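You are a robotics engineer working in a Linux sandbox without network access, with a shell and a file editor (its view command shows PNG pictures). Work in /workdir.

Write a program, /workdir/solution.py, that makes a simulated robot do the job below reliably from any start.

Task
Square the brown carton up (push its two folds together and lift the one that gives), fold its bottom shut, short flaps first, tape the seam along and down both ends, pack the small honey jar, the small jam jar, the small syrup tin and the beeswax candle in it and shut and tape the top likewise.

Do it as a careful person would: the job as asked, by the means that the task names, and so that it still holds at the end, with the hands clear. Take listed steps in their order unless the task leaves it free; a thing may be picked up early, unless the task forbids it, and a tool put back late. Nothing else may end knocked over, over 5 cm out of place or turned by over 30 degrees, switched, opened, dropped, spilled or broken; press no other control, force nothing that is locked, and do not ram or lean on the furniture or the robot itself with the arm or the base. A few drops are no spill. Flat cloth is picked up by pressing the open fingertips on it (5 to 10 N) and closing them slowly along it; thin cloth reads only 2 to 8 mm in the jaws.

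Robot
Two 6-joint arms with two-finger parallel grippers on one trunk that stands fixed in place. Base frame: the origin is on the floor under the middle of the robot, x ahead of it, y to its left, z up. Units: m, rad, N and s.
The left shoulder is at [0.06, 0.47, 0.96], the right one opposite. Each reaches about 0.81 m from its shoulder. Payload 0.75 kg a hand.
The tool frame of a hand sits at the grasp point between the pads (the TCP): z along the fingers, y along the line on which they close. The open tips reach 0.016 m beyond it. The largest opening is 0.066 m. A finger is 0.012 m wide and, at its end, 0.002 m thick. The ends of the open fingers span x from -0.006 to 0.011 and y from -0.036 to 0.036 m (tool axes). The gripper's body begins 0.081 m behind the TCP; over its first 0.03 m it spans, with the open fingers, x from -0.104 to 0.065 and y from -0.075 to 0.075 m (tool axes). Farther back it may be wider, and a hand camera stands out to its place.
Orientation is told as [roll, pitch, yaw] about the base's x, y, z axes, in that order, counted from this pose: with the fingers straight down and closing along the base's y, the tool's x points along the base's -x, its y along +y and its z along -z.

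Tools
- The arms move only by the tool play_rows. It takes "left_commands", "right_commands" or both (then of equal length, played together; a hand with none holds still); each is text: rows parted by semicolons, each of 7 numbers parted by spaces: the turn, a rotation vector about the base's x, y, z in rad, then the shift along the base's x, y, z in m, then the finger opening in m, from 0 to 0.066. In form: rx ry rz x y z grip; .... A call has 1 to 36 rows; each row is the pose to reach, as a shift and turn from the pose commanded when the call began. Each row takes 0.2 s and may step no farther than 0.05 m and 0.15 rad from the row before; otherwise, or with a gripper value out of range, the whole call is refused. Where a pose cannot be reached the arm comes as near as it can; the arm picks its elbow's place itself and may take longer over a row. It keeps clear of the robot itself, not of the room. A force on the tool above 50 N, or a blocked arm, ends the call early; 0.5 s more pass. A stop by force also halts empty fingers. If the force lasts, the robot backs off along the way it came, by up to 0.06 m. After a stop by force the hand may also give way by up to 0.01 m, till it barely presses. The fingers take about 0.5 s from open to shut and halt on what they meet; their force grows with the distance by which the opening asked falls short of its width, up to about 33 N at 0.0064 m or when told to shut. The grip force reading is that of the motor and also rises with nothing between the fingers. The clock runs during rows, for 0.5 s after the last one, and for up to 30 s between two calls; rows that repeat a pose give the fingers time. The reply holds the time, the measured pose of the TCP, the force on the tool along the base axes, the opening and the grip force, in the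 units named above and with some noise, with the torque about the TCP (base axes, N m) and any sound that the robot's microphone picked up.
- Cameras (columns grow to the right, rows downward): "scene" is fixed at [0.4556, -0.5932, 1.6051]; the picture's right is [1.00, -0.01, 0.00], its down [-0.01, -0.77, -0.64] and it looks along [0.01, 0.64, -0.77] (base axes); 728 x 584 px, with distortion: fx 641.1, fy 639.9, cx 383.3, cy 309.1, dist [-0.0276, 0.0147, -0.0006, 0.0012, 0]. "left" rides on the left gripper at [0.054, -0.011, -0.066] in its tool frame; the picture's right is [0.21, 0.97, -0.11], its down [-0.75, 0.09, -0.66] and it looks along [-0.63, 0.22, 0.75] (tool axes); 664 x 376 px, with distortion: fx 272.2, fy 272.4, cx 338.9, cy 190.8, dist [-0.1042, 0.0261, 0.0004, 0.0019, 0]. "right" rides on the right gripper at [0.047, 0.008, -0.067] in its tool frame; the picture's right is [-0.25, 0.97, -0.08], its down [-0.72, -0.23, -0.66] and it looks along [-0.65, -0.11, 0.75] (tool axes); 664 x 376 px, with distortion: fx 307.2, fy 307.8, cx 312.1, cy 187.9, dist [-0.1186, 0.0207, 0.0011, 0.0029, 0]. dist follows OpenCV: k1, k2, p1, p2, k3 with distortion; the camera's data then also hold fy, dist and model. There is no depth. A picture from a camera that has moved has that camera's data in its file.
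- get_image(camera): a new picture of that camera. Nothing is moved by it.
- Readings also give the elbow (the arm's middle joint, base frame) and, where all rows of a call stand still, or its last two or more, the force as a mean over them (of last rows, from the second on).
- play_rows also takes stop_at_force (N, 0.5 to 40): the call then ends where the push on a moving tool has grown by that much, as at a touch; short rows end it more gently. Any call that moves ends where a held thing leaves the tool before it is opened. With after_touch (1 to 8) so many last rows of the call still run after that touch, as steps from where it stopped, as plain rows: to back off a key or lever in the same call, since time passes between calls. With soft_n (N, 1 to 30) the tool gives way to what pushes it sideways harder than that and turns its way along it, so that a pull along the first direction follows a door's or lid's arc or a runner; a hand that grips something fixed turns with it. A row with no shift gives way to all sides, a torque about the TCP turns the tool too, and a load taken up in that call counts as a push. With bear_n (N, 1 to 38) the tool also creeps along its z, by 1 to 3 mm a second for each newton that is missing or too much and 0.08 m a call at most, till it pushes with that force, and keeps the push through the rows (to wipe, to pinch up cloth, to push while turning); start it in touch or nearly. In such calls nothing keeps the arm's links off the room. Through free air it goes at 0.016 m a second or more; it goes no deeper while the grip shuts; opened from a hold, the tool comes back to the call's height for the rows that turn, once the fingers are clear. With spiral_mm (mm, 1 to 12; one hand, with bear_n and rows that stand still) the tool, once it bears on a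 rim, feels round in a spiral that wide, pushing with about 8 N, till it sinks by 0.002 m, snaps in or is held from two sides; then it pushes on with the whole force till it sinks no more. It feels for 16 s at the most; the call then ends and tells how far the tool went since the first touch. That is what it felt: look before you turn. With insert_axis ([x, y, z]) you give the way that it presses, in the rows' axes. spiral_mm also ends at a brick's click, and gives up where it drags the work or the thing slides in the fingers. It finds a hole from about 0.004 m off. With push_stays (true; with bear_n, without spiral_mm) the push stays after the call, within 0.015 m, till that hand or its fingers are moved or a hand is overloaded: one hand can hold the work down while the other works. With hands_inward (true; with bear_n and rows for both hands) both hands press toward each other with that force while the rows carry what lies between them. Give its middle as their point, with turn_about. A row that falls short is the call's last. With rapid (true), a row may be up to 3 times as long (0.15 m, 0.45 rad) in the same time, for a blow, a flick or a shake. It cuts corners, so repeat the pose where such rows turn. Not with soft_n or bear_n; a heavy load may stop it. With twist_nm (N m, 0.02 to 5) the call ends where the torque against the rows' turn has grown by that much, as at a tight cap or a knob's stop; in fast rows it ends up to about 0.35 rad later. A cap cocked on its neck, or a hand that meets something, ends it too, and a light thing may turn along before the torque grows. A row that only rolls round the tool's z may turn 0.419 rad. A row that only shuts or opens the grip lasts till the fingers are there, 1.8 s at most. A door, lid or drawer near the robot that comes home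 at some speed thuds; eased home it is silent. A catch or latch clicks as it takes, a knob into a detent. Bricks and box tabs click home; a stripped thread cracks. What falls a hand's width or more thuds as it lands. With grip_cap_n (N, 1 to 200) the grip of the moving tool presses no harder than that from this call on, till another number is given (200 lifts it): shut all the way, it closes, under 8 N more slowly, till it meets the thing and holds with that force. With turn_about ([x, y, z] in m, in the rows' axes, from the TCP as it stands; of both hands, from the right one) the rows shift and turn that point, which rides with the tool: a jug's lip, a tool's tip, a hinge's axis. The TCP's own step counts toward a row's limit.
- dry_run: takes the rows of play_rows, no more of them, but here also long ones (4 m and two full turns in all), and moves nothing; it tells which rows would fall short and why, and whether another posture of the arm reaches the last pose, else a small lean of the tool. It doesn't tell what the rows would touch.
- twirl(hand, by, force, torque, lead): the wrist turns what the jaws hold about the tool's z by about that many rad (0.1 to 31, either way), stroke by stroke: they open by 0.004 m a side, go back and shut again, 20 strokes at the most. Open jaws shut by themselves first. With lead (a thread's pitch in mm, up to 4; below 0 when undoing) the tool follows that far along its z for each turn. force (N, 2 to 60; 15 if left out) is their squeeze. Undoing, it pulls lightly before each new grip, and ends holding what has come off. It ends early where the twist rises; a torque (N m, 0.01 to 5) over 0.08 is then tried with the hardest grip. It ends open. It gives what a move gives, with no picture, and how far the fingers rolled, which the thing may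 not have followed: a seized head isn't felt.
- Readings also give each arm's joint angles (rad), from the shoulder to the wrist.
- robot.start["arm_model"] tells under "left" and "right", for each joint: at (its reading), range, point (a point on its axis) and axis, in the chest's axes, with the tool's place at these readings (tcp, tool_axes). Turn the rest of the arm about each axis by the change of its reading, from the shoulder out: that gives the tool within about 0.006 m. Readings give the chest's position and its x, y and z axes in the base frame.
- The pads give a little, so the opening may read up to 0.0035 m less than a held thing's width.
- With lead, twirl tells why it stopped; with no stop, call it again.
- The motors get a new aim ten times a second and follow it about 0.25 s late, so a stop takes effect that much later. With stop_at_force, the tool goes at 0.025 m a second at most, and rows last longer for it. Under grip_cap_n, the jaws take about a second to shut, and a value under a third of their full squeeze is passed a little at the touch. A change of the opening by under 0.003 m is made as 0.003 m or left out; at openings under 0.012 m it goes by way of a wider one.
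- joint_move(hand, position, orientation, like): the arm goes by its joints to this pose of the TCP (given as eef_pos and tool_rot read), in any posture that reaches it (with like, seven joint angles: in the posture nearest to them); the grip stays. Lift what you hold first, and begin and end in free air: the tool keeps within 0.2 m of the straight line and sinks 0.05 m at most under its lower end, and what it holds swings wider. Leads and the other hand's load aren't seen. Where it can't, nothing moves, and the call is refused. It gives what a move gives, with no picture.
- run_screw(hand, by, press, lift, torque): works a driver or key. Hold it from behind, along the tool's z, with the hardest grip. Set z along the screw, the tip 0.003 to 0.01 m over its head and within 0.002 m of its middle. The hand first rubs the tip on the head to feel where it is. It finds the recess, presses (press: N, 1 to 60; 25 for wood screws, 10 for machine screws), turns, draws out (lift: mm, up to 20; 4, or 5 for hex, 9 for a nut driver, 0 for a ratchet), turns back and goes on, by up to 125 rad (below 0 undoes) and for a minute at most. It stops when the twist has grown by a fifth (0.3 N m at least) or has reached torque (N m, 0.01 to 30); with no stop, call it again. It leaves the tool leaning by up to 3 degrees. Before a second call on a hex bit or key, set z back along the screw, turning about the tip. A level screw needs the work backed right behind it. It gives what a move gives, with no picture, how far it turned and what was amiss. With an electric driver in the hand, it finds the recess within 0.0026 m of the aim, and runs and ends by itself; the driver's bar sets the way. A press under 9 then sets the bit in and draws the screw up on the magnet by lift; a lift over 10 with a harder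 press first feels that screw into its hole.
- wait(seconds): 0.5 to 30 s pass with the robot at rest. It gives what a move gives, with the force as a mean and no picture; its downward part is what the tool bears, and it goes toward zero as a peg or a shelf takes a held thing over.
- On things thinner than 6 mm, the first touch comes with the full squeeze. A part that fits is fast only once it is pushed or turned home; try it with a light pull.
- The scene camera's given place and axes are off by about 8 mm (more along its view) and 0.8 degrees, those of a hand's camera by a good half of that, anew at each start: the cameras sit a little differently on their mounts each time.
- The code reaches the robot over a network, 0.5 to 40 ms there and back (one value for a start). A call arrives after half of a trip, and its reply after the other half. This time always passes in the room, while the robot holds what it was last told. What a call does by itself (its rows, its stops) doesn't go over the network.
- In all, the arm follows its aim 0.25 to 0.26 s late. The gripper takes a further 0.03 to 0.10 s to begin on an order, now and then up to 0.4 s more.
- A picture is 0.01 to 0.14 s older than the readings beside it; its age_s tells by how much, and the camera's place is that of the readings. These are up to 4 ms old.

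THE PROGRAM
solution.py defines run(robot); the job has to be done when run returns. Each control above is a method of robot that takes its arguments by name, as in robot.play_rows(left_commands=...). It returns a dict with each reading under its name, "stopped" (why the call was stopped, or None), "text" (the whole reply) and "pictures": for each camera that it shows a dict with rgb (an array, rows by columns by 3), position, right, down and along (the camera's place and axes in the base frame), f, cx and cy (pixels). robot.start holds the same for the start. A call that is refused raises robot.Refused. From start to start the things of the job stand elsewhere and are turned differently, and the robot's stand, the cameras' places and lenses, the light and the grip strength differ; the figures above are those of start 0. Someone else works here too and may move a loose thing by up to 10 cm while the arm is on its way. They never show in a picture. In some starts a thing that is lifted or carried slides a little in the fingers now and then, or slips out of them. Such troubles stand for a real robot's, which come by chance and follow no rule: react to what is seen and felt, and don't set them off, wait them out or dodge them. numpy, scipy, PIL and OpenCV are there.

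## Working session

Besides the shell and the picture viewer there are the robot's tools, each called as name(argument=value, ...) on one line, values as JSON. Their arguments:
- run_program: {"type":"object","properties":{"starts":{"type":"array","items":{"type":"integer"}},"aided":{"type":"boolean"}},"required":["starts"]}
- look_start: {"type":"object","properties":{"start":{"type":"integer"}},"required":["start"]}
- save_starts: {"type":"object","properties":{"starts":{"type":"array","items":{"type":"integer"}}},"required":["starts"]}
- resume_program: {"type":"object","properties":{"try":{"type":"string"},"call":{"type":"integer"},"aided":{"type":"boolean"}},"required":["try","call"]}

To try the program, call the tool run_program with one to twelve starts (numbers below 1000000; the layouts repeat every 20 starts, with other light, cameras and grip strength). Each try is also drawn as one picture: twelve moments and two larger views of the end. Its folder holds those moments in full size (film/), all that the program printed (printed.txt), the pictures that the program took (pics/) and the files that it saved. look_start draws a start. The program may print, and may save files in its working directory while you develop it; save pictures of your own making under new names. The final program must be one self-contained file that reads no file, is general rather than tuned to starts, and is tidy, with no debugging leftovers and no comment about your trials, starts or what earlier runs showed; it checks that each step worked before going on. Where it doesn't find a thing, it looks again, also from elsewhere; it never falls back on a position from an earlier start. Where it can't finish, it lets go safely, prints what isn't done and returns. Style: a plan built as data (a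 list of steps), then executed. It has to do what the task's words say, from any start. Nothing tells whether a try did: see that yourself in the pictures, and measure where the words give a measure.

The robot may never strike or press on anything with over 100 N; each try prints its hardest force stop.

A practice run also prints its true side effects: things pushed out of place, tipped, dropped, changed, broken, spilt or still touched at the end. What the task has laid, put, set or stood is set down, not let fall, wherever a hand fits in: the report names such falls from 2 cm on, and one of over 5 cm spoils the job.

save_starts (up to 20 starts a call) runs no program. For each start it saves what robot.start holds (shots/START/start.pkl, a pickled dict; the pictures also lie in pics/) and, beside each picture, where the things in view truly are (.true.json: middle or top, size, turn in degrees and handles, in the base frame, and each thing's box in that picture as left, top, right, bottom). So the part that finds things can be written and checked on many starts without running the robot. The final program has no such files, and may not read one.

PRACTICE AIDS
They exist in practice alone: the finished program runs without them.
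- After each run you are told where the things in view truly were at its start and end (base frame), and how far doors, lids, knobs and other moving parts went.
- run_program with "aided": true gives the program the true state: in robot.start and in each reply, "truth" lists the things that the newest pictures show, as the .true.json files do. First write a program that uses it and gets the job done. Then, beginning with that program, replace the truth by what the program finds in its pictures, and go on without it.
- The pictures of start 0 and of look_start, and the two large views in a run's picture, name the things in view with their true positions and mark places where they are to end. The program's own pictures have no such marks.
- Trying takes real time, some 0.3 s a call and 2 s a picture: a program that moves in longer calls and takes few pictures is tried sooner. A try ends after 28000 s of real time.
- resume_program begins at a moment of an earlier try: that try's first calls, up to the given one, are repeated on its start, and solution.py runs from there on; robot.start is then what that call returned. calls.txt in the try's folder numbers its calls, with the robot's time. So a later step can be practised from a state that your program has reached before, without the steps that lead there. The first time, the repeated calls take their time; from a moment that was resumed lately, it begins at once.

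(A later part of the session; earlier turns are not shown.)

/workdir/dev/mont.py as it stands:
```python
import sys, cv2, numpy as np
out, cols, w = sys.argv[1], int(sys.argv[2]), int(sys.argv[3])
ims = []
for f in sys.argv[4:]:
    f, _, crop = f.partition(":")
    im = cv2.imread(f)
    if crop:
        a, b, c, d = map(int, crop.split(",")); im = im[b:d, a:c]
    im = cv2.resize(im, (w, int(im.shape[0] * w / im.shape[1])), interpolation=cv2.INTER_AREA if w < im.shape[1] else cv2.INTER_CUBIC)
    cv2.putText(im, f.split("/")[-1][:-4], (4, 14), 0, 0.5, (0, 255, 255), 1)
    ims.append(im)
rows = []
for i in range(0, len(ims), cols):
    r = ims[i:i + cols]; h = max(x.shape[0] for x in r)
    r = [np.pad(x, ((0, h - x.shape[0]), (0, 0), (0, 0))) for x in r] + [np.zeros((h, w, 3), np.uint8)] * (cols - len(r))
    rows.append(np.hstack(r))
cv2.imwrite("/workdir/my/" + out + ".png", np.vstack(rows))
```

```bash
cd /workdir; cat dev/dj.py
```

```text
# ======== dev harness
import pickle, io, glob, os, time, traceback
np.set_printoptions(suppress=True, linewidth=200, precision=3)
def tdict(r): return {t["name"].replace("brown carton ", ""): t for t in (r.get("truth") or [])}
def flat_frame(T):
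    a = np.array(T["back wall"]["pivot"]); b = np.array(T["left wall"]["centre"])
    ey = unit((b - a) * [1, 1, 0]); ex = np.cross(ey, Z); o = a + ey * 0.29; o[2] = a[2] - 0.0095
    return Pose(o, np.column_stack([ex, ey, Z]))
def ints(v): return "(" + ",".join("%d" % round(x) for x in v) + ")"
class Pk(pickle.Pickler):
    def persistent_id(s, o):
        if isinstance(o, type) and globals().get(o.__name__) is o and o.__module__ == Pose.__module__: return o.__name__
        if isinstance(o, Spy): return "robot"
class Unpk(pickle.Unpickler):
    def persistent_load(s, n): return None if n == "robot" else globals()[n]
def dumps(o):
    f = io.BytesIO(); Pk(f).dump(o); return f.getvalue()
def loads(b): return Unpk(io.BytesIO(b)).load()
def records(path):
    with open(path, "rb") as f:
        while True:
            try: yield pickle.load(f)
            except EOFError: return
class Spy:
    """wraps the robot: keeps the truth, logs the pictures"""
    def __init__(s, robot): s.r = robot; s.start = robot.start; s.Refused = robot.Refused; s.T = tdict(robot.start); s.first = dict(s.T); s.n = 0; s.fresh = {}
    def __getattr__(s, name):
        def call(**k):
            r = getattr(s.r, name)(**k); s.n += 1; s.fresh = tdict(r); s.T.update(s.fresh); s.first = {**s.T, **s.first}; s.last = r
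            if name != "get_image":
                odd = [l for l in r["text"].split("\n") if not l.startswith(("clock", "left_", "right_", "chest", "left joints", "right joints", "stops so"))]
                if odd: note("TEXT", s.n, " | ".join(odd)[:200])
            return r
        return call
def note_score(thing, score): thing.score = score
def note(*a):
    with open("notes.txt", "a") as f: print(*a, file=f)
def true_carton(T, M, like):
    """carton model from the truth, with the conventions of the model like"""
    k = {n: M @ np.array(T[n + " wall"]["centre"]) for n in ("left", "right", "back")}; c = (k["left"] + k["right"]) / 2; F = like.frame
    ey = unit(k["left"] - k["right"]); sy = np.sign(ey @ F.R[:, 1]); u = unit(k["back"] - c); su = np.sign(u @ F.R[:, 0])
    C = Carton(np.r_[c[:2], like.place[2], rad(heading(ey * sy) - 90)]); C.on_flaps, C.lying = like.on_flaps, like.lying; C.shear[0] = math.asin(u @ ey * su * sy)
    end = "bottom" if like.on_flaps else "top"; names = [("back", "front")[int(su < 0)], ("left", "right")[int(sy < 0)], ("back", "front")[int(su > 0)], ("left", "right")[int(sy > 0)]]
    C.flaps = np.radians([T.get(f"{n} {end} flap", dict(now=0))["now"] for n in names]); C.dz = c[2] - C.frame.p[2]
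    return C
def cdiff(C, D): return "%s yaw%.0f sh%.0f/%.0f fl%s/%s" % (ints((C.place - D.place)[:3] @ table_frame(D.place).R * 1000), deg(wrap(C.place[3] - D.place[3])), deg(C.shear[0]), deg(D.shear[0]), ints(np.degrees(C.flaps)), ints(np.degrees(D.flaps)))
def harness(Base):
    class DevJob(Base):
        def __init__(s, robot):
            super().__init__(Spy(robot)); s.M = Pose(); s.tag = "start"; s.done = []
            if robot.start["clock"] > 0.5:
                key = np.r_[robot.start["left_eef_pos"], robot.start["right_eef_pos"]]; best = (9, None)
                for f in sorted(glob.glob("/workdir/runs/*/marks.pkl"))[::-1][:80]:
                    for st in records(f):
                        d = norm(st["key"] - key) + 0.00002 * abs(st["clock"] - robot.start["clock"])
                        if d < best[0]: best = (d, st, f)
                spy = s.robot; s.__dict__.update(loads(best[1]["state"])); s.inspected = None; s.robot = spy; spy.T = {**best[1]["T"], **spy.T}; s.take(dict(robot.start, stopped=None))
                print("resumed", best[2].split("/")[-2], best[1]["tag"], "%.4f" % best[0]); assert best[0] < 0.02
        def take(s, r):
            goals = [(a.goal, a.q_sent) for a in s.arms]; f = open("trace.txt", "a")
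            try: super().take(r)
            finally:
                for a, (g, q) in zip(s.arms, goals): print(a.name[0].upper(), s.robot.n, ints(g.p * 1000), ints((a.pose.p - g.p) * 1000), "q" + ints(q * 100), ints((a.q - q) * 100), "F" + ints(a.force), "w%.4f/%.0f" % (a.width, r[a.name + "_gripper_force"]), file=f)
        def state(s): return dumps({k: v for k, v in s.__dict__.items() if k not in ("robot", "reply", "views")})
        def mark(s, tag):
            note("MARK", tag, "call", s.robot.n, "t=%.1f" % s.reply["clock"]); s.tag = tag
            pickle.dump(dict(tag=tag, n=s.robot.n, clock=s.reply["clock"], key=np.r_[s.reply["left_eef_pos"], s.reply["right_eef_pos"]], state=s.state(), T=s.robot.T, reply={k: v for k, v in s.reply.items() if k != "pictures"}), open("marks.pkl", "ab"))
        def look(s, *eyes):
            views = []
            for eye in eyes:
                for v in super().look(eye):
                    views.append(v); p = s.robot.last["pictures"][v.camera.name]
                    pickle.dump(dict(n=s.robot.n, tag=s.tag, cam=v.camera.name, pic={k: x for k, x in p.items() if k != "rgb"}, T=dict(s.robot.T), fresh=list(s.robot.fresh), state=s.state()), open("looks.pkl", "ab"))
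            return views
        def true(s, name): return next((t for k, t in s.robot.T.items() if name in k), None)
        def err(s, th):
            t = s.true(th.name)
            if th.place is None: return th.name[:2] + " MISS%.2f" % getattr(th, "score", 0)
            if not t: return th.name[:2] + "?"
            e = th.frame.inv() @ (s.M @ np.array(t["centre"])) * 1000; e[2] = (deg(th.place[3]) - t["yaw"] + 90) % 180 - 90
            return "%s%.2f/%d%s" % (th.name[:2], th.score, getattr(th, "support", 0), ints(e if len(th.yaws) > 1 else e[:2]))
        def survey(s):
            super().survey()
            if "back wall" in s.robot.T:
                s.M = s.flat.frame @ flat_frame(s.robot.T).inv(); pickle.dump(s.robot.first, open("truth.pkl", "wb"))
                note(ints((s.M @ s.flat.frame.p - s.flat.frame.p) * 1000), ints(s.table.half[:2] * 200), "scene" in s.cameras, *[s.err(t) for t in (s.gun, *s.items)])
        def track(s, views):
            g = s.carton; r = super().track(views)
            try: note("track", "moved%.0f" % (apart(g.frame, s.carton.frame) * 1000), cdiff(s.carton, true_carton(s.robot.T, s.M, s.carton)) if s.robot.T else cdiff(s.carton, g))
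            except KeyError: pass
            return r
        def peek(s, tag=None):
            tag = tag or "%s:%d" % [(f.name, f.lineno) for f in traceback.extract_stack()][-3]
            s.say(tag, F=s.carton.frame)
            if s.robot.T: note("   ", cdiff(s.carton, true_carton(s.robot.T, s.M, s.carton)).split(" fl")[0])
        def gunsay(s, tag, top):
            R = s.right; held = s.held[R][1]; G = R.pose @ held; g = s.robot.fresh.get("red tape gun"); t = ""
            if g and "handles" in g:
                dc = G.inv() @ (s.M @ np.array(g["centre"])) - Z * 0.029; dh = G.inv() @ (s.M @ np.array(g["handles"][0])) - vec(-.094, -.0168, 0.029); w = np.cross(X, dc - dh) / 0.094
                D = true_carton(s.robot.T, s.M, s.carton).frame @ Pose(Z * (HALF_HEIGHT + CARD / 2))
                t = "true%s slip%s%s carton%s" % (ints(D.inv() @ (G @ Pose(dc + Z * 0.029, rotv(w)) @ (s.gun.roller - Z * 0.029)) * 1000), ints(dc * 1000), ints(np.degrees(w[1:])), ints(top.inv() @ D.p * 1000))
            note(tag, ints(top.inv() @ (G @ s.gun.roller) * 1000), "F" + ints(R.force @ top.R), t, "g%.0f" % s.give)
        def pick(s, th, choose):
            r = super().pick(th, choose); note("picked", th.name, r[0].name, "w%.3f" % r[0].width, "score %.2f" % th.score, s.reply[r[0].name + "_gripper_force"]); return r
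        def find_again(s, th, views, radius):
            ok = super().find_again(th, views, radius); note("again", len(views), ok, s.err(th) if s.robot.T else "%s %.2f" % (th.name, th.score)); return ok
        def angles(s):
            return " ".join("%s=%.0f" % ("".join(w[0] if w != "back" else "k" for w in n.split()[:2]), t["now"]) for n, t in sorted(s.robot.T.items()) if "now" in t and abs(t["now"]) > 1.6 and n not in ("back wall", "right wall"))
        def say(s, tag="", arms=None, F=Pose()):
            note(tag, *["%s%s e%s F%s" % (a.name[0].upper(), ints(F.inv() @ a.pose.p * 1000), ints((a.pose.p - a.goal.p) @ F.R * 1000), ints(a.force @ F.R)) for a in (s.arms if arms is None else arms)], s.angles())
    return DevJob
TAGS = "survey square_up stand_up fold_first fold_long tape turn_over flare pack:a:0 pack:b:1 pack:c:2 pack:d:3 fold_first:top fold_long:top tape:top clear".split()
def dev_run(robot, last="clear"):
    j = harness(Job)(robot)
    for name, step in zip(TAGS, make_plan(j)):
        if name not in j.done:
            if not carry_out(j, step): print("NOT DONE", name); break
            j.done.append(name); j.mark(name)
        if name == last: print("reached", last); break
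    return j
```

```bash
cd /workdir; grep -E "^[LR] (15[5-9]|16[0-6]) " runs/104_start506/trace.txt | cut -c1-200; echo; grep -E "^[LR] (8[4-9]|9[0-2]) " runs/104_start507/trace.txt | cut -c1-200; sed -n 86,90p runs/104_start507/calls.txt | cut -c1-900
```

```text
L 155 (439,246,741) (0,0,-2) q(-21,66,195,-123,78,77) (0,1,0,0,0,-1) F(-3,2,-1) w0.0000/23
R 155 (465,-136,766) (1,0,-2) q(50,72,157,74,75,-11) (0,1,-1,0,0,0) F(0,-1,2) w0.0660/0
L 156 (438,242,743) (2,4,-2) q(-22,66,194,-124,79,76) (1,1,0,1,0,-1) F(-4,5,-2) w0.0000/23
R 156 (462,-131,767) (4,-5,-3) q(51,72,157,75,75,-11) (-1,1,-1,-2,0,0) F(-8,-10,4) w0.0660/0
L 157 (432,218,751) (11,26,-8) q(-26,66,194,-129,82,76) (5,1,0,3,-3,0) F(-6,28,1) w0.0000/24
R 157 (448,-100,776) (20,-36,-12) q(56,72,156,84,76,-11) (-7,1,0,-6,0,0) F(3,-28,4) w0.0660/0
L 158 (432,218,751) (9,25,-7) q(-26,66,194,-129,82,76) (5,0,0,3,-2,0) F(-7,26,-1) w0.0000/24
R 158 (443,-88,831) (31,-45,-10) q(59,63,152,74,85,5) (-9,1,0,-5,0,-1) F(2,-29,-3) w0.0660/1
L 159 (437,238,744) (2,6,-3) q(-23,66,194,-125,79,76) (1,0,0,0,-1,1) F(9,3,-4) w0.0000/24
R 159 (461,-126,768) (4,-9,-4) q(52,72,157,76,76,-11) (-2,0,1,-1,0,0) F(2,-4,4) w0.0660/0
L 160 (438,251,741) (0,-3,0) q(-20,66,195,-122,78,77) (-1,0,0,0,0,0) F(5,-4,-4) w0.0000/24
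R 160 (465,-143,766) (-2,0,-4) q(49,71,159,74,75,-13) (0,1,0,-1,0,1) F(10,5,-5) w0.0660/0
L 161 (438,248,742) (0,-1,0) q(-21,66,195,-123,78,77) (0,0,0,-1,0,1) F(-6,3,2) w0.0000/23
R 161 (465,-143,766) (-2,0,-4) q(49,71,159,74,75,-13) (0,1,0,-1,0,1) F(8,5,-5) w0.0660/0
L 162 (436,277,785) (-2,0,-3) q(-13,52,200,-110,85,69) (0,1,0,0,0,0) F(7,-2,-6) w0.0000/24
R 162 (465,-143,766) (-2,0,-4) q(49,71,159,74,75,-13) (0,1,0,-1,0,1) F(10,4,-6) w0.0660/0
L 163 (280,440,1030) (1,-1,1) q(-14,-43,204,1,157,-14) (-1,0,0,0,0,-1) F(7,0,2) w0.0658/0
R 163 (465,-143,766) (-2,0,-4) q(49,71,159,74,75,-13) (0,1,0,-1,0,1) F(10,6,-6) w0.0660/0
L 164 (280,440,1030) (1,-1,1) q(-14,-43,204,1,157,-14) (-1,0,0,0,0,-1) F(7,-1,1) w0.0658/0
R 164 (464,-143,762) (-1,-1,-2) q(49,72,158,74,75,-12) (0,0,0,0,0,0) F(-2,-1,2) w0.0660/0
L 165 (280,440,1030) (1,-1,1) q(-14,-43,204,1,157,-14) (-1,0,0,0,0,-1) F(7,0,2) w0.0658/0
R 165 (465,-168,808) (-1,0,-3) q(45,60,163,68,84,-8) (0,1,0,0,0,1) F(9,5,-5) w0.0660/0
L 166 (280,440,1030) (1,-1,1) q(-14,-43,204,1,157,-14) (-1,0,0,0,0,-1) F(6,-1,1) w0.0658/0
R 166 (280,-440,1030) (0,1,0) q(15,-45,206,-3,153,15) (0,0,0,0,0,1) F(7,2,3) w0.0660/0

L 84 (454,126,740) (3,2,2) q(-46,84,153,-96,85,52) (1,0,0,0,0,0) F(-9,8,8) w0.0000/26
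R 84 (372,-249,771) (0,0,-2) q(37,36,227,123,42,-49) (0,0,0,-1,-1,1) F(-4,-4,2) w0.0660/0
L 85 (454,126,739) (3,2,3) q(-46,84,153,-96,85,52) (1,0,0,0,0,0) F(-9,8,9) w0.0000/26
R 85 (372,-249,770) (1,1,0) q(37,37,227,124,42,-50) (0,0,0,0,-1,0) F(-4,-3,4) w0.0660/0
L 86 (451,120,740) (6,5,2) q(-46,84,153,-98,85,52) (1,0,0,0,0,1) F(-1,7,6) w0.0000/25
R 86 (373,-245,770) (0,-1,-1) q(38,37,227,126,42,-51) (0,0,0,-1,0,1) F(-8,-8,5) w0.0660/0
L 87 (436,97,747) (22,28,-5) q(-51,85,152,-103,87,52) (6,0,0,3,-1,2) F(-2,26,7) w0.0000/26
R 87 (373,-229,778) (3,-18,-7) q(40,37,225,130,45,-51) (-4,0,1,-3,-2,-1) F(-6,-23,2) w0.0661/0
L 88 (436,97,747) (21,28,-5) q(-51,85,152,-103,87,52) (6,0,0,3,0,3) F(2,0,3) w0.0000/27
R 88 (374,-218,836) (2,-30,-64) q(44,21,221,98,51,-10) (-8,17,6,29,-7,-42) F(-1,-2,1) w0.0660/0
L 89 (456,124,742) (0,0,0) q(-44,85,152,-101,86,55) (0,0,0,0,0,0) F(0,1,2) w0.0000/26
R 89 (376,-248,772) (0,0,0) q(36,37,226,127,44,-51) (0,0,0,0,0,0) F(0,-3,3) w0.0660/0
L 90 (463,155,784) (-1,0,-6) q(-38,74,157,-94,94,51) (0,1,0,0,0,0) F(10,-4,-6) w0.0000/26
R 90 (376,-248,772) (0,0,0) q(36,37,226,127,44,-51) (0,0,0,1,0,0) F(0,-2,0) w0.0660/0
L 91 (280,440,1030) (-3,1,-1) q(-15,-44,205,4,151,-10) (0,-1,1,0,0,1) F(8,-2,3) w0.0660/0
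R 91 (376,-248,772) (1,0,0) q(36,37,226,127,44,-51) (0,0,0,1,0,-1) F(0,-1,1) w0.0660/0
L 92 (280,440,1030) (-4,1,-1) q(-15,-44,205,4,151,-10) (0,-1,1,0,0,0) F(1,-1,-4) w0.0660/0
R 92 (376,-248,772) (1,0,0) q(36,37,226,127,44,-51) (0,0,0,1,0,-1) F(-1,0,2) w0.0660/0
86 121.7 s play_rows
87 123.4 s play_rows
88 124.2 s play_rows
89 125.0 s play_rows
90 126.3 s play_rows
```

```bash
cd /workdir/dev; ls ../runs/104_start506/pics | tail -60 | head -30; python3 mont.py a 2 700 ../runs/104_start506/film/04_176s.png ../runs/104_start506/film/05_219s.png
```

```text
278_left.json
278_left.png
279_scene.json
279_scene.png
280_scene.json
280_scene.png
282_left.json
282_left.png
284_left.json
284_left.png
286_left.json
286_left.png
287_scene.json
287_scene.png
288_scene.json
288_scene.png
290_left.json
290_left.png
292_left.json
292_left.png
294_left.json
294_left.png
295_scene.json
295_scene.png
296_scene.json
296_scene.png
298_left.json
298_left.png
300_left.json
300_left.png
```

View /workdir/my/a.png

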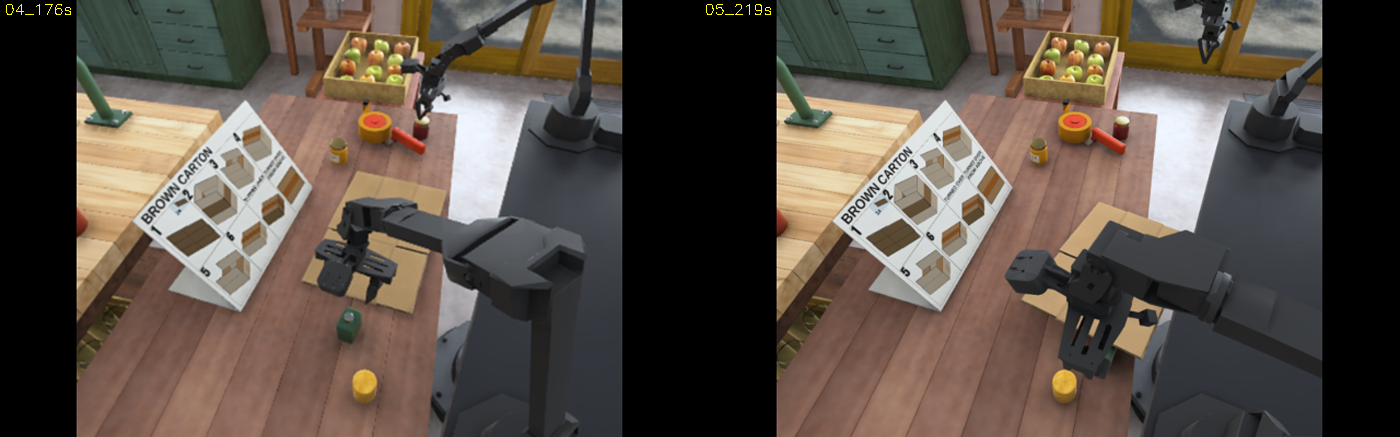

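```bash
cd /workdir; for f in runs/09[0-9]_*/notes.txt runs/10*_*/notes.txt; do grep -B2 "^span" $f | tr '\n' ' ' | sed -E "s/ e\([^)]*\)//g; s/ -- /\n   /g; s|^|$(echo $f | cut -d/ -f2) |" ; echo; done | grep span | cut -c1-210 | tail -70
```

```text
093_start200 touch L(-23,121,4) F(-5,28,0) R(-24,-261,27) F(-7,-26,2) lw=2 crack L(-19,117,9) F(1,22,-4) R(-22,-249,95) F(-5,-25,2) lw=27 span 0.4091 given 0.0098 
093_start201 touch L(6,122,2) F(-2,28,5) R(1,-261,28) F(-11,-27,6) lw=2 crack L(5,121,3) F(3,21,-6) R(2,-247,93) F(-5,-25,3) lw=25 span 0.4102 given 0.0084 
093_start206 touch L(2,121,2) F(-7,26,5) R(1,-261,27) F(-8,-27,4) lw=2 crack L(4,119,5) F(-6,23,-6) R(4,-246,97) F(-4,-24,4) lw=27 span 0.4093 given 0.0103 
093_start212 touch L(5,121,3) F(-1,25,-1) R(-1,-260,28) F(-7,-24,4) lw=2 crack L(4,120,4) F(-1,21,-5) R(2,-246,93) F(-3,-21,1) lw=25 span 0.4083 given 0.0083 
093_start213 touch L(-23,123,2) F(-6,25,7) R(-28,-258,30) F(-2,-28,1) lw=2 crack L(-21,121,5) F(-2,25,-4) R(-25,-247,89) F(-2,-29,2) lw=24 span 0.4087 given 0.0075 
093_start218 touch L(4,122,3) F(-6,29,0) R(2,-260,28) F(-7,-26,3) lw=2 crack L(5,120,5) F(-4,25,-2) R(3,-247,96) F(-2,-24,3) lw=26 span 0.4099 given 0.0093 
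097_start302 touch L(1,122,1) F(-10,26,5) R(-4,-260,31) F(-2,-28,-2) lw=2 crack L(2,120,4) F(-3,23,-5) R(1,-245,96) F(-1,-25,3) lw=26 span 0.4088 given 0.0099 
097_start303 touch L(-24,121,4) F(-4,24,3) R(-23,-261,28) F(-1,-24,-3) lw=2 crack L(-24,119,6) F(-2,22,-6) R(-20,-248,93) F(-4,-27,3) lw=25 span 0.4091 given 0.0094 
097_start304 touch L(3,122,3) F(-3,25,3) R(6,-261,27) F(-5,-28,5) lw=2 crack L(2,120,5) F(1,22,-8) R(9,-249,91) F(-3,-26,2) lw=25 span 0.4105 given 0.0087 
097_start309 touch L(2,125,2) F(-5,24,9) R(-4,-258,29) F(-1,-26,-2) lw=2 crack L(4,124,4) F(-7,24,-4) R(-1,-245,92) F(-1,-25,1) lw=25 span 0.4097 given 0.0078 
097_start310 touch L(2,123,2) F(-10,26,7) R(1,-259,29) F(-6,-28,-1) lw=2 crack L(2,121,3) F(-2,24,-5) R(0,-248,87) F(-5,-28,1) lw=23 span 0.4091 given 0.0068 
097_start311 touch L(2,121,4) F(-5,31,1) R(-1,-260,27) F(-7,-27,2) lw=2 crack L(3,119,6) F(-3,26,-3) R(1,-248,93) F(-2,-25,4) lw=25 span 0.4095 given 0.0094 
098_start304 touch L(4,121,4) F(3,24,2) R(6,-262,27) F(-4,-27,-2) lw=2 crack L(4,119,5) F(3,22,-6) R(9,-248,95) F(-2,-25,3) lw=27 span 0.4105 given 0.0099 
098_start308 touch L(3,123,1) F(2,25,2) R(2,-260,29) F(-6,-27,-1) lw=2 crack L(3,120,3) F(6,21,-8) R(2,-247,93) F(-2,-25,2) lw=25 span 0.4103 given 0.0086 
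098_start311 touch L(3,120,3) F(-3,27,-2) R(2,-261,29) F(-5,-26,4) lw=2 crack L(3,119,4) F(-3,25,-5) R(1,-246,95) F(-4,-25,2) lw=26 span 0.4090 given 0.0096 
098_start314 touch L(0,122,1) F(-3,23,5) R(-2,-259,30) F(-1,-27,1) lw=2 crack L(2,120,5) F(-5,24,-4) R(2,-246,93) F(-3,-30,5) lw=25 span 0.4087 given 0.0087 
098_start315 touch L(3,123,2) F(-14,31,11) R(1,-260,29) F(-7,-30,12) lw=2 crack L(6,121,4) F(-6,26,-3) R(1,-247,91) F(-7,-28,3) lw=24 span 0.4104 given 0.0082 
098_start316 touch L(2,120,5) F(-5,27,1) R(2,-262,28) F(-7,-26,4) lw=2 crack L(4,117,8) F(-4,24,-2) R(4,-248,96) F(-4,-25,4) lw=26 span 0.4095 given 0.0105 
098_start317 touch L(-27,124,0) F(-3,23,4) R(-25,-258,30) F(-3,-26,-2) lw=3 crack L(-24,121,5) F(-1,21,0) R(-25,-246,91) F(-6,-30,2) lw=25 span 0.4092 given 0.0084 
098_start319 touch L(-2,126,1) F(7,23,6) R(-3,-259,30) F(-5,-32,-1) lw=3 crack L(-1,127,3) F(-3,23,-5) R(0,-245,91) F(-2,-26,1) lw=24 span 0.4132 given 0.0078 
102_start304 touch L(2,121,3) F(-4,24,3) R(7,-262,28) F(0,-24,-2) lw=2 crack L(3,119,6) F(0,22,-6) R(9,-249,93) F(-1,-25,3) lw=26 span 0.4105 given 0.0090 
102_start314 touch L(0,122,1) F(-5,24,6) R(-3,-259,31) F(-3,-27,2) lw=2 crack L(2,120,4) F(-5,23,-6) R(1,-246,93) F(-3,-30,4) lw=25 span 0.4088 given 0.0086 
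102_start400 touch L(-23,121,4) F(-4,26,0) R(-25,-261,27) F(-11,-28,4) lw=2 crack L(-22,119,7) F(-3,23,-4) R(-21,-248,96) F(-3,-23,2) lw=27 span 0.4101 given 0.0104 
102_start401 touch L(5,121,2) F(-10,29,6) R(1,-261,29) F(-7,-27,5) lw=2 crack L(4,120,3) F(2,21,-6) R(4,-247,94) F(-3,-24,3) lw=25 span 0.4097 given 0.0084 
102_start402 touch L(5,123,2) F(-9,31,12) R(0,-259,33) F(-2,-31,0) lw=3 crack L(6,122,3) F(-2,29,-4) R(4,-244,96) F(0,-29,4) lw=25 span 0.4098 given 0.0091 
102_start403 touch L(-24,121,3) F(-5,25,3) R(-21,-261,30) F(-6,-28,3) lw=2 crack L(-23,119,5) F(-4,21,-4) R(-19,-247,95) F(-2,-25,3) lw=26 span 0.4092 given 0.0092 
102_start405 touch L(3,123,1) F(-4,24,5) R(1,-258,31) F(-5,-27,4) lw=2 crack L(2,120,4) F(-3,22,-6) R(4,-246,93) F(-1,-22,1) lw=25 span 0.4089 given 0.0087 
102_start406 touch L(3,122,2) F(-4,26,5) R(2,-260,30) F(-8,-27,4) lw=2 crack L(3,120,3) F(-3,23,-6) R(4,-245,97) F(-3,-25,3) lw=26 span 0.4097 given 0.0096 
103_start314 touch L(1,122,1) F(-1,23,5) R(-2,-260,30) F(-4,-28,0) lw=2 crack L(2,120,4) F(-4,23,-4) R(1,-246,92) F(-3,-30,4) lw=25 span 0.4089 given 0.0088 
103_start401 touch L(4,122,2) F(-9,28,6) R(3,-260,27) F(-4,-25,6) lw=2 crack L(8,120,5) F(-5,24,-3) R(3,-247,93) F(0,-22,4) lw=26 span 0.4101 given 0.0091 
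103_start402 touch L(1,122,1) F(-8,25,7) R(-2,-260,30) F(-3,-28,1) lw=3 crack L(3,120,3) F(2,24,-6) R(3,-246,93) F(-1,-29,3) lw=25 span 0.4090 given 0.0090 
103_start405 touch L(2,123,1) F(-10,26,6) R(1,-258,30) F(-5,-26,4) lw=2 crack L(2,121,3) F(-2,20,-6) R(4,-245,92) F(-1,-21,0) lw=25 span 0.4084 given 0.0087 
103_start409 touch L(7,128,3) F(1,26,0) R(-1,-254,31) F(-3,-24,0) lw=3 crack L(8,126,8) F(6,25,-7) R(-1,-241,92) F(-3,-26,2) lw=26 span 0.4099 given 0.0094 
103_start411 touch L(2,120,3) F(-3,27,0) R(1,-260,28) F(-3,-25,3) lw=2 crack L(2,119,4) F(-4,25,-3) R(2,-247,94) F(-4,-22,3) lw=26 span 0.4081 given 0.0089 
103_start412 touch L(5,120,4) F(-3,26,1) R(2,-260,29) F(-1,-25,4) lw=2 crack L(6,119,6) F(-4,24,-2) R(1,-247,93) F(-5,-24,4) lw=25 span 0.4084 given 0.0090 
103_start419 touch L(-1,125,1) F(6,22,4) R(-3,-259,29) F(-2,-27,-2) lw=3 crack L(3,126,7) F(1,22,-4) R(-1,-244,93) F(-1,-23,1) lw=27 span 0.4118 given 0.0085 
104_start500 touch L(-25,121,3) F(-3,27,-2) R(-21,-261,29) F(-2,-24,4) lw=2 crack L(-25,118,5) F(-3,21,-4) R(-20,-248,96) F(-2,-22,2) lw=26 span 0.4099 given 0.0095 
104_start503 touch L(-25,121,1) F(-4,27,3) R(-22,-261,29) F(1,-25,-2) lw=2 crack L(-25,120,2) F(-8,24,2) R(-23,-248,90) F(-6,-28,4) lw=24 span 0.4098 given 0.0080 
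104_start504 touch L(1,122,4) F(1,25,3) R(6,-262,27) F(-8,-30,6) lw=2 crack L(0,120,3) F(-5,22,2) R(10,-248,93) F(-4,-25,3) lw=25 span 0.4104 given 0.0095 
104_start506 touch L(3,120,5) F(-4,28,1) R(3,-261,26) F(1,-28,4) lw=2 crack L(2,119,7) F(-5,27,-1) R(10,-258,83) F(0,-29,-3) lw=2 span 0.4090 given 0.0001 
104_start507 touch L(3,123,2) F(-7,30,5) R(3,-257,28) F(-2,-29,4) lw=3 crack L(3,122,2) F(-7,29,3) R(3,-244,92) F(-3,-28,4) lw=25 span 0.4076 given 0.0077 
104_start508 touch L(2,122,2) F(-10,25,8) R(2,-259,29) F(-3,-25,-3) lw=2 crack L(2,121,2) F(-11,22,8) R(4,-245,94) F(0,-21,1) lw=25 span 0.4091 given 0.0089 
104_start510 touch L(0,122,1) F(-12,26,7) R(-1,-259,29) F(-5,-25,-3) lw=2 crack L(0,121,1) F(-11,26,5) R(4,-247,90) F(-3,-26,0) lw=24 span 0.4090 given 0.0073 
104_start513 touch L(-1,122,1) F(-4,24,6) R(-2,-259,30) F(-2,-27,-2) lw=2 crack L(-2,121,1) F(-5,24,4) R(-3,-247,88) F(-5,-29,3) lw=23 span 0.4085 given 0.0071 
104_start515 touch L(6,122,3) F(-5,28,11) R(0,-260,28) F(-10,-31,10) lw=2 crack L(6,121,3) F(-3,28,10) R(0,-246,92) F(-4,-26,5) lw=24 span 0.4098 given 0.0083 
104_start516 touch L(2,120,4) F(-3,26,-1) R(2,-261,28) F(-3,-24,3) lw=2 crack L(2,119,5) F(-4,24,-2) R(2,-246,94) F(-6,-26,4) lw=26 span 0.4088 given 0.0094 
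104_start517 touch L(-27,125,1) F(-6,23,5) R(-25,-257,30) F(-4,-27,-2) lw=2 crack L(-27,123,0) F(-6,22,6) R(-22,-244,90) F(-3,-24,0) lw=24 span 0.4090 given 0.0071 
104_start518 touch L(3,120,3) F(-8,29,2) R(2,-261,28) F(-8,-26,3) lw=2 crack L(2,120,4) F(-7,27,2) R(4,-246,96) F(-2,-24,4) lw=26 span 0.4094 given 0.0090 
```

```bash
cd /workdir; sed -n '/MARK flare/,$p' runs/104_start513/notes.txt | cut -c1-200
```

```text
MARK flare call 231 t=491.8
easiest dragging (30, 0) 0.0
pinch 0.0025 L(-98,40,105) e(0,-1,-1) F(-4,8,1) kb=90 kt=-12 fb=90 ft=-11 lb=90 lw=88 rb=90
easiest packing - drag d
drag:1688 L(-99,41,105) e(0,0,-1) F(-6,11,1) R(-119,-104,212) e(2,-2,-4) F(7,8,1) kb=90 kt=-12 fb=90 ft=-11 lb=90 lw=88 rb=90
    (0,-2,0) yaw-1 sh2/2
easiest look 0 0
easiest look 0 0
fit 0.69
track moved3 (0,0,0) yaw-0 sh2/2 fl(-11,0,-12,0)/(-11,0,-12,0)
again 2 True ho0.96/0(-1,1)
picked honey jar right w0.051 score 0.96 33.2
put honey jar (-2,0,0)
MARK put call 256 t=538.2
easiest look 0 0
easiest look 0 0
fit 0.69
track moved0 (0,0,0) yaw-0 sh2/2 fl(-11,0,-12,0)/(-11,0,-12,0)
MARK pack:a:0 call 262 t=545.8
again 2 True ja0.71/0(1,-1)
picked jam jar right w0.051 score 0.71 32.6
TEXT 293 stopped in row 5 (right hand): the force on the tool passed its limit at 50 N (the readings are from after the stop); the commanded pose is now the measured one
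TROUBLE pack the jam jar [2054, 1200, 233, 271, 2207, 1178] the move was stopped in row 5 (right hand): the force on the tool passed its limit at 50 N
put jam jar (0,2,5)
easiest look 0 0
easiest look 0 0
fit 0.69
track moved0 (0,0,0) yaw-0 sh2/2 fl(-11,1,-12,0)/(-11,0,-12,0)
again 2 True ja0.66/0(1,-1)
picked jam jar right w0.050 score 0.66 32.8
TEXT 340 stopped in row 6 (right hand): the force on the tool passed its limit at 50 N (the readings are from after the stop); the commanded pose is now the measured one
TROUBLE pack the jam jar [2054, 1200, 233, 271, 2207, 1178] the move was stopped in row 6 (right hand): the force on the tool passed its limit at 50 N
put jam jar (-1,-1,1)
easiest look 0 0
easiest look 0 0
fit 0.69
track moved0 (0,0,0) yaw-0 sh2/2 fl(-11,0,-12,0)/(-11,0,-12,0)
again 2 True ja0.69/0(1,-1)
picked jam jar right w0.050 score 0.69 32.5
TEXT 370 stopped in row 4 (right hand): the force on the tool passed its limit at 50 N (the readings are from after the stop); the commanded pose is now the measured one
TROUBLE pack the jam jar [2054, 1200, 233, 271, 2207, 1178] the move was stopped in row 4 (right hand): the force on the tool passed its limit at 50 N
put jam jar (-1,-1,3)
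```

```bash
cd /workdir; grep -E "^R (26[3-9]|27[0-9]|28[0-9]|29[0-9]) " runs/104_start513/trace.txt | cut -c1-200; echo; grep -E "^R (33[5-9]|340|36[5-9]|370) " runs/104_start513/trace.txt; cat dev/p5_robot.py
```

```text
R 263 (660,-361,848) (-1,-1,-1) q(14,84,94,10,113,276) (0,0,1,0,0,0) F(-17,-2,1) w0.0655/0
R 266 (665,-357,818) (0,0,-2) q(15,90,92,10,108,276) (0,0,0,0,0,0) F(-17,-3,1) w0.0655/0
R 267 (676,-350,770) (1,2,0) q(15,103,84,10,104,276) (0,0,0,0,0,0) F(-9,-2,3) w0.0504/33
R 268 (685,-347,798) (-6,1,-27) q(16,98,83,10,103,276) (0,4,0,0,-1,0) F(9,1,-14) w0.0504/33
R 269 (685,-347,798) (-7,1,-28) q(16,98,83,10,103,276) (0,4,1,0,-2,0) F(33,4,-11) w0.0504/34
R 270 (676,-346,767) (2,1,2) q(16,102,85,11,102,276) (0,0,0,0,0,0) F(-2,-1,10) w0.0504/33
R 271 (685,-344,798) (-6,0,-25) q(16,98,85,11,101,277) (0,4,-1,0,0,0) F(8,2,-13) w0.0504/33
R 272 (685,-344,798) (-3,2,-22) q(16,98,85,11,101,277) (0,4,-1,0,0,1) F(27,5,-10) w0.0507/33
R 273 (681,-342,774) (4,2,3) q(16,102,85,11,101,277) (0,1,-2,0,0,0) F(-19,-4,4) w0.0504/33
R 274 (692,-340,805) (-7,0,-27) q(16,98,83,11,101,277) (0,4,0,0,0,0) F(8,1,-13) w0.0504/33
R 275 (692,-340,805) (-6,2,-25) q(16,98,83,11,101,277) (1,4,-1,0,0,1) F(32,5,-11) w0.0504/33
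R 276 (685,-338,779) (1,0,-2) q(17,102,83,11,101,278) (0,1,-1,0,0,0) F(-20,-4,1) w0.0504/32
R 277 (693,-336,805) (-4,0,-23) q(17,99,81,11,101,278) (0,4,-2,0,1,0) F(25,4,-11) w0.0504/33
R 278 (693,-336,805) (-2,1,-8) q(17,99,81,11,101,278) (0,2,-1,0,1,0) F(21,4,-6) w0.0504/33
R 279 (682,-337,783) (-1,0,-4) q(17,100,85,11,101,278) (0,1,0,0,0,0) F(3,-1,0) w0.0504/33
R 280 (689,-335,808) (-9,-1,-30) q(17,97,85,10,100,278) (0,4,0,0,0,0) F(13,3,-11) w0.0504/33
R 281 (689,-335,808) (-9,0,-32) q(17,97,85,10,100,278) (0,4,1,0,-1,0) F(27,6,-13) w0.0504/33
R 282 (679,-336,775) (0,0,1) q(18,101,86,10,99,279) (0,0,0,0,0,0) F(4,1,4) w0.0504/33
R 283 (687,-335,805) (-8,-1,-29) q(18,96,87,10,99,279) (0,4,0,0,0,0) F(26,5,-12) w0.0504/34
R 284 (687,-335,805) (-4,0,-25) q(18,96,87,10,99,279) (0,4,0,0,-1,0) F(30,4,-10) w0.0504/33
R 285 (681,-335,778) (0,0,-2) q(18,100,87,10,98,279) (0,1,-1,0,0,0) F(-7,-1,4) w0.0504/32
R 286 (688,-334,805) (-6,0,-25) q(18,96,87,11,98,278) (0,4,-1,0,0,-1) F(5,2,-12) w0.0504/33
R 287 (688,-334,805) (-6,0,-20) q(18,96,87,11,98,278) (0,3,0,0,0,0) F(27,4,-10) w0.0504/33
R 288 (678,-335,778) (0,1,-2) q(18,99,89,11,97,278) (0,1,-1,0,1,0) F(4,0,2) w0.0504/32
R 289 (685,-333,805) (-6,1,-24) q(18,95,88,11,98,278) (0,4,-2,0,1,0) F(6,1,-12) w0.0504/33
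R 290 (685,-333,805) (-6,2,-11) q(18,95,88,11,98,278) (1,1,2,0,-1,0) F(22,4,-8) w0.0504/33
R 291 (666,-333,775) (1,3,0) q(18,96,96,11,95,278) (0,0,1,0,-2,0) F(16,2,8) w0.0507/33
R 292 (666,-333,775) (1,3,0) q(18,96,96,11,95,278) (0,0,1,0,-2,0) F(15,1,8) w0.0504/33
R 293 (375,-116,986) (266,-222,-209) q(83,69,75,0,197,7) (-65,23,27,11,-95,272) F(-7,-1,-1) w0.0504/33
R 294 (640,-339,777) (0,0,0) q(18,92,102,10,102,279) (0,0,0,0,0,0) F(-3,-1,0) w0.0504/33
R 295 (640,-339,777) (0,0,0) q(18,92,102,10,102,279) (0,0,0,0,0,0) F(-2,0,-1) w0.0504/34
R 296 (640,-339,777) (0,0,0) q(18,92,102,10,102,279) (0,0,0,0,0,0) F(-3,0,-1) w0.0504/33
R 297 (641,-338,777) (-1,1,0) q(18,92,102,10,102,279) (0,0,0,0,0,0) F(-7,-2,-1) w0.0504/34
R 298 (676,-350,795) (-2,0,-10) q(15,99,82,10,109,277) (0,2,-1,0,1,0) F(-21,-2,-2) w0.0504/33
R 299 (676,-350,795) (-1,-1,-10) q(15,99,82,10,109,277) (0,2,-1,0,0,0) F(7,1,-3) w0.0504/33

R 335 (676,-334,773) (0,0,-3) q(18,96,98,13,88,272) (0,1,0,0,0,0) F(-17,-3,3) w0.0504/33
R 336 (683,-333,799) (-6,0,-24) q(17,92,98,13,88,272) (0,4,-1,0,1,0) F(5,2,-12) w0.0504/33
R 337 (683,-333,799) (-7,-1,-25) q(17,92,98,13,88,272) (0,4,0,1,0,-1) F(27,4,-12) w0.0504/33
R 338 (674,-334,771) (1,0,0) q(17,96,99,14,88,271) (0,0,0,0,-1,-1) F(4,0,6) w0.0504/33
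R 339 (674,-334,771) (1,0,0) q(17,96,99,14,88,271) (0,0,0,0,-1,-1) F(-2,-1,5) w0.0504/34
R 340 (374,-117,987) (271,-224,-215) q(83,68,75,0,197,7) (-66,23,30,13,-101,266) F(-15,-3,-1) w0.0504/33
R 365 (683,-346,798) (-8,0,-28) q(16,96,88,10,100,276) (0,4,0,0,0,0) F(14,2,-12) w0.0504/33
R 366 (683,-346,798) (0,1,-2) q(16,96,88,10,100,276) (0,0,1,0,-2,0) F(14,3,-5) w0.0504/32
R 367 (667,-348,772) (1,0,1) q(16,96,96,10,96,276) (0,-1,1,0,-1,0) F(18,3,-1) w0.0504/33
R 368 (676,-346,802) (-4,-1,-16) q(16,91,97,10,94,275) (0,2,0,0,0,-1) F(15,2,-9) w0.0504/32
R 369 (676,-346,802) (-4,-1,-16) q(16,91,97,10,94,275) (0,2,0,0,0,-1) F(15,4,-9) w0.0504/33
R 370 (374,-116,986) (273,-235,-200) q(83,68,76,0,197,7) (-67,22,26,9,-94,269) F(-6,0,-2) w0.0504/33


# ---------------------------------------------------------------- keeping clear

FINGER_BALLS = vec((0, 0, -0.005, 0.005), (0, 0.003, -0.025, 0.011), (0, 0.006, -0.05, 0.016), (0, 0.008, -0.075, 0.022))
RAIL_BALLS = vec((0.016, 0.062, -0.11, 0.016), (-0.016, 0.062, -0.11, 0.016), (0, 0.03, -0.115, 0.03))
BODY_BALLS = vec((-0.088, 0, -0.131, 0.03), (-0.05, 0, -0.145, 0.022), (0.05, 0, -0.093, 0.021),
                 (0, 0, -0.135, 0.036), (0, 0, -0.18, 0.036), (0, 0, -0.216, 0.036))
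STAND = Solid(Pose((0, 0, 0.4)), (0.18, 0.62, 0.435))


def carried(balls, pose):
    return np.column_stack([pose @ balls[:, :3], balls[:, 3]])


def hand_balls(pose, opening):
    """The hand as rows of (x, y, z, radius)."""
    half = np.vstack([FINGER_BALLS + (0, opening / 2, 0, 0), RAIL_BALLS])
    return carried(np.vstack([half, half * (1, -1, 1, 1), BODY_BALLS]), pose)


def arm_balls(arm, q, opening):
    """The hand, what it holds, and the links."""
    pose = arm.place(q)
    wrist = pose @ vec(0, 0, -0.216)
    elbow = arm.shoulder + rotv(Z * q[0]) @ vec(math.sin(q[1] + CRANK), 0, math.cos(q[1] + CRANK)) * UPPER_ARM
    links = np.column_stack([stroke(wrist, elbow, 7)[1:], np.full(6, 0.034)])
    return np.vstack([hand_balls(pose, opening), carried(arm.bulk, pose), links])


def gaps(balls, solids):
    """How near the balls come to each solid."""
    return np.array([np.min(solid.distance(balls[:, :3]) - balls[:, 3]) for solid in solids])


def gap(balls, solids):
    return gaps(balls, solids).min(initial=1.0)


class Balls:
    """Balls as an obstacle."""

    def __init__(self, balls):
        self.balls = balls

    def distance(self, points):
        return np.min(np.linalg.norm(points[:, None] - self.balls[:, :3], axis=-1) - self.balls[:, 3], axis=1)


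def ease(arm, pose, near=RELAXED):
    """How far the joints stay from their ends, and the wrist from straight, at this pose; below 0 it is out of reach."""
    q = arm.joints(pose, near)
    return min(np.min(q - JOINT_LOW), np.min(JOINT_HIGH - q), q[4] * np.sign(near[4]) - LEAST_BEND - 0.04)


def route(arm, end, opening, solids, margin=0.02, dodges=()):
    """Postures that lead the arm from its aim to the end posture by straight ways of the joints, clear of the solids."""
    start = arm.q_sent
    needed = np.minimum.reduce([gaps(arm_balls(arm, q, opening), solids) - 0.004 for q in (start, end)] + [np.full(len(solids), margin)])
    stops = []
    for q in (start, end):
        pose = arm.place(q)
        inward = unit((arm.shoulder - pose.p) * (1, 1, 0))
        for shift in (pose.R[:, 2] * -0.05, Z * 0.04, Z * 0.1 + inward * 0.02, Z * 0.18 + inward * 0.06, Z * 0.1 + inward * 0.12,
                      Z * 0.26 + inward * 0.12, *dodges):
            stops.append(arm.joints(pose + shift, q))
        stops += [np.r_[q[0], lift, elbow, q[3:]] for lift, elbow in ((-0.6, 2.1), (-0.4, 1.6), (-0.9, 2.0))]
    nodes = [start, end] + [q for q in stops if np.all((q > JOINT_LOW) & (q < JOINT_HIGH)) and q[4] * np.sign(start[4]) > 0.2]

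    def is_clear(a, b):
        between = np.linspace(a, b, 3 + int(np.sum(np.abs(b - a) * JOINT_SWEEP) / 0.02))
        return np.all(gaps(np.vstack([arm_balls(arm, q, opening) for q in between]), solids) >= needed)

    def length(i, j):
        return norm((nodes[i] - nodes[j]) * JOINT_SWEEP) + 0.02

    queue, reached = [(0.0, 0.0, [0])], set()
    while queue:
        _, so_far, path = heapq.heappop(queue)
        if path[-1] in reached or (len(path) > 1 and not is_clear(nodes[path[-2]], nodes[path[-1]])):
            continue
        if path[-1] == 1:
            return [nodes[i] for i in path[1:]]
        reached.add(path[-1])
        for i in set(range(len(nodes))) - reached:
            heapq.heappush(queue, (so_far + length(path[-1], i) + length(i, 1), so_far + length(path[-1], i), path + [i]))
    return None
```

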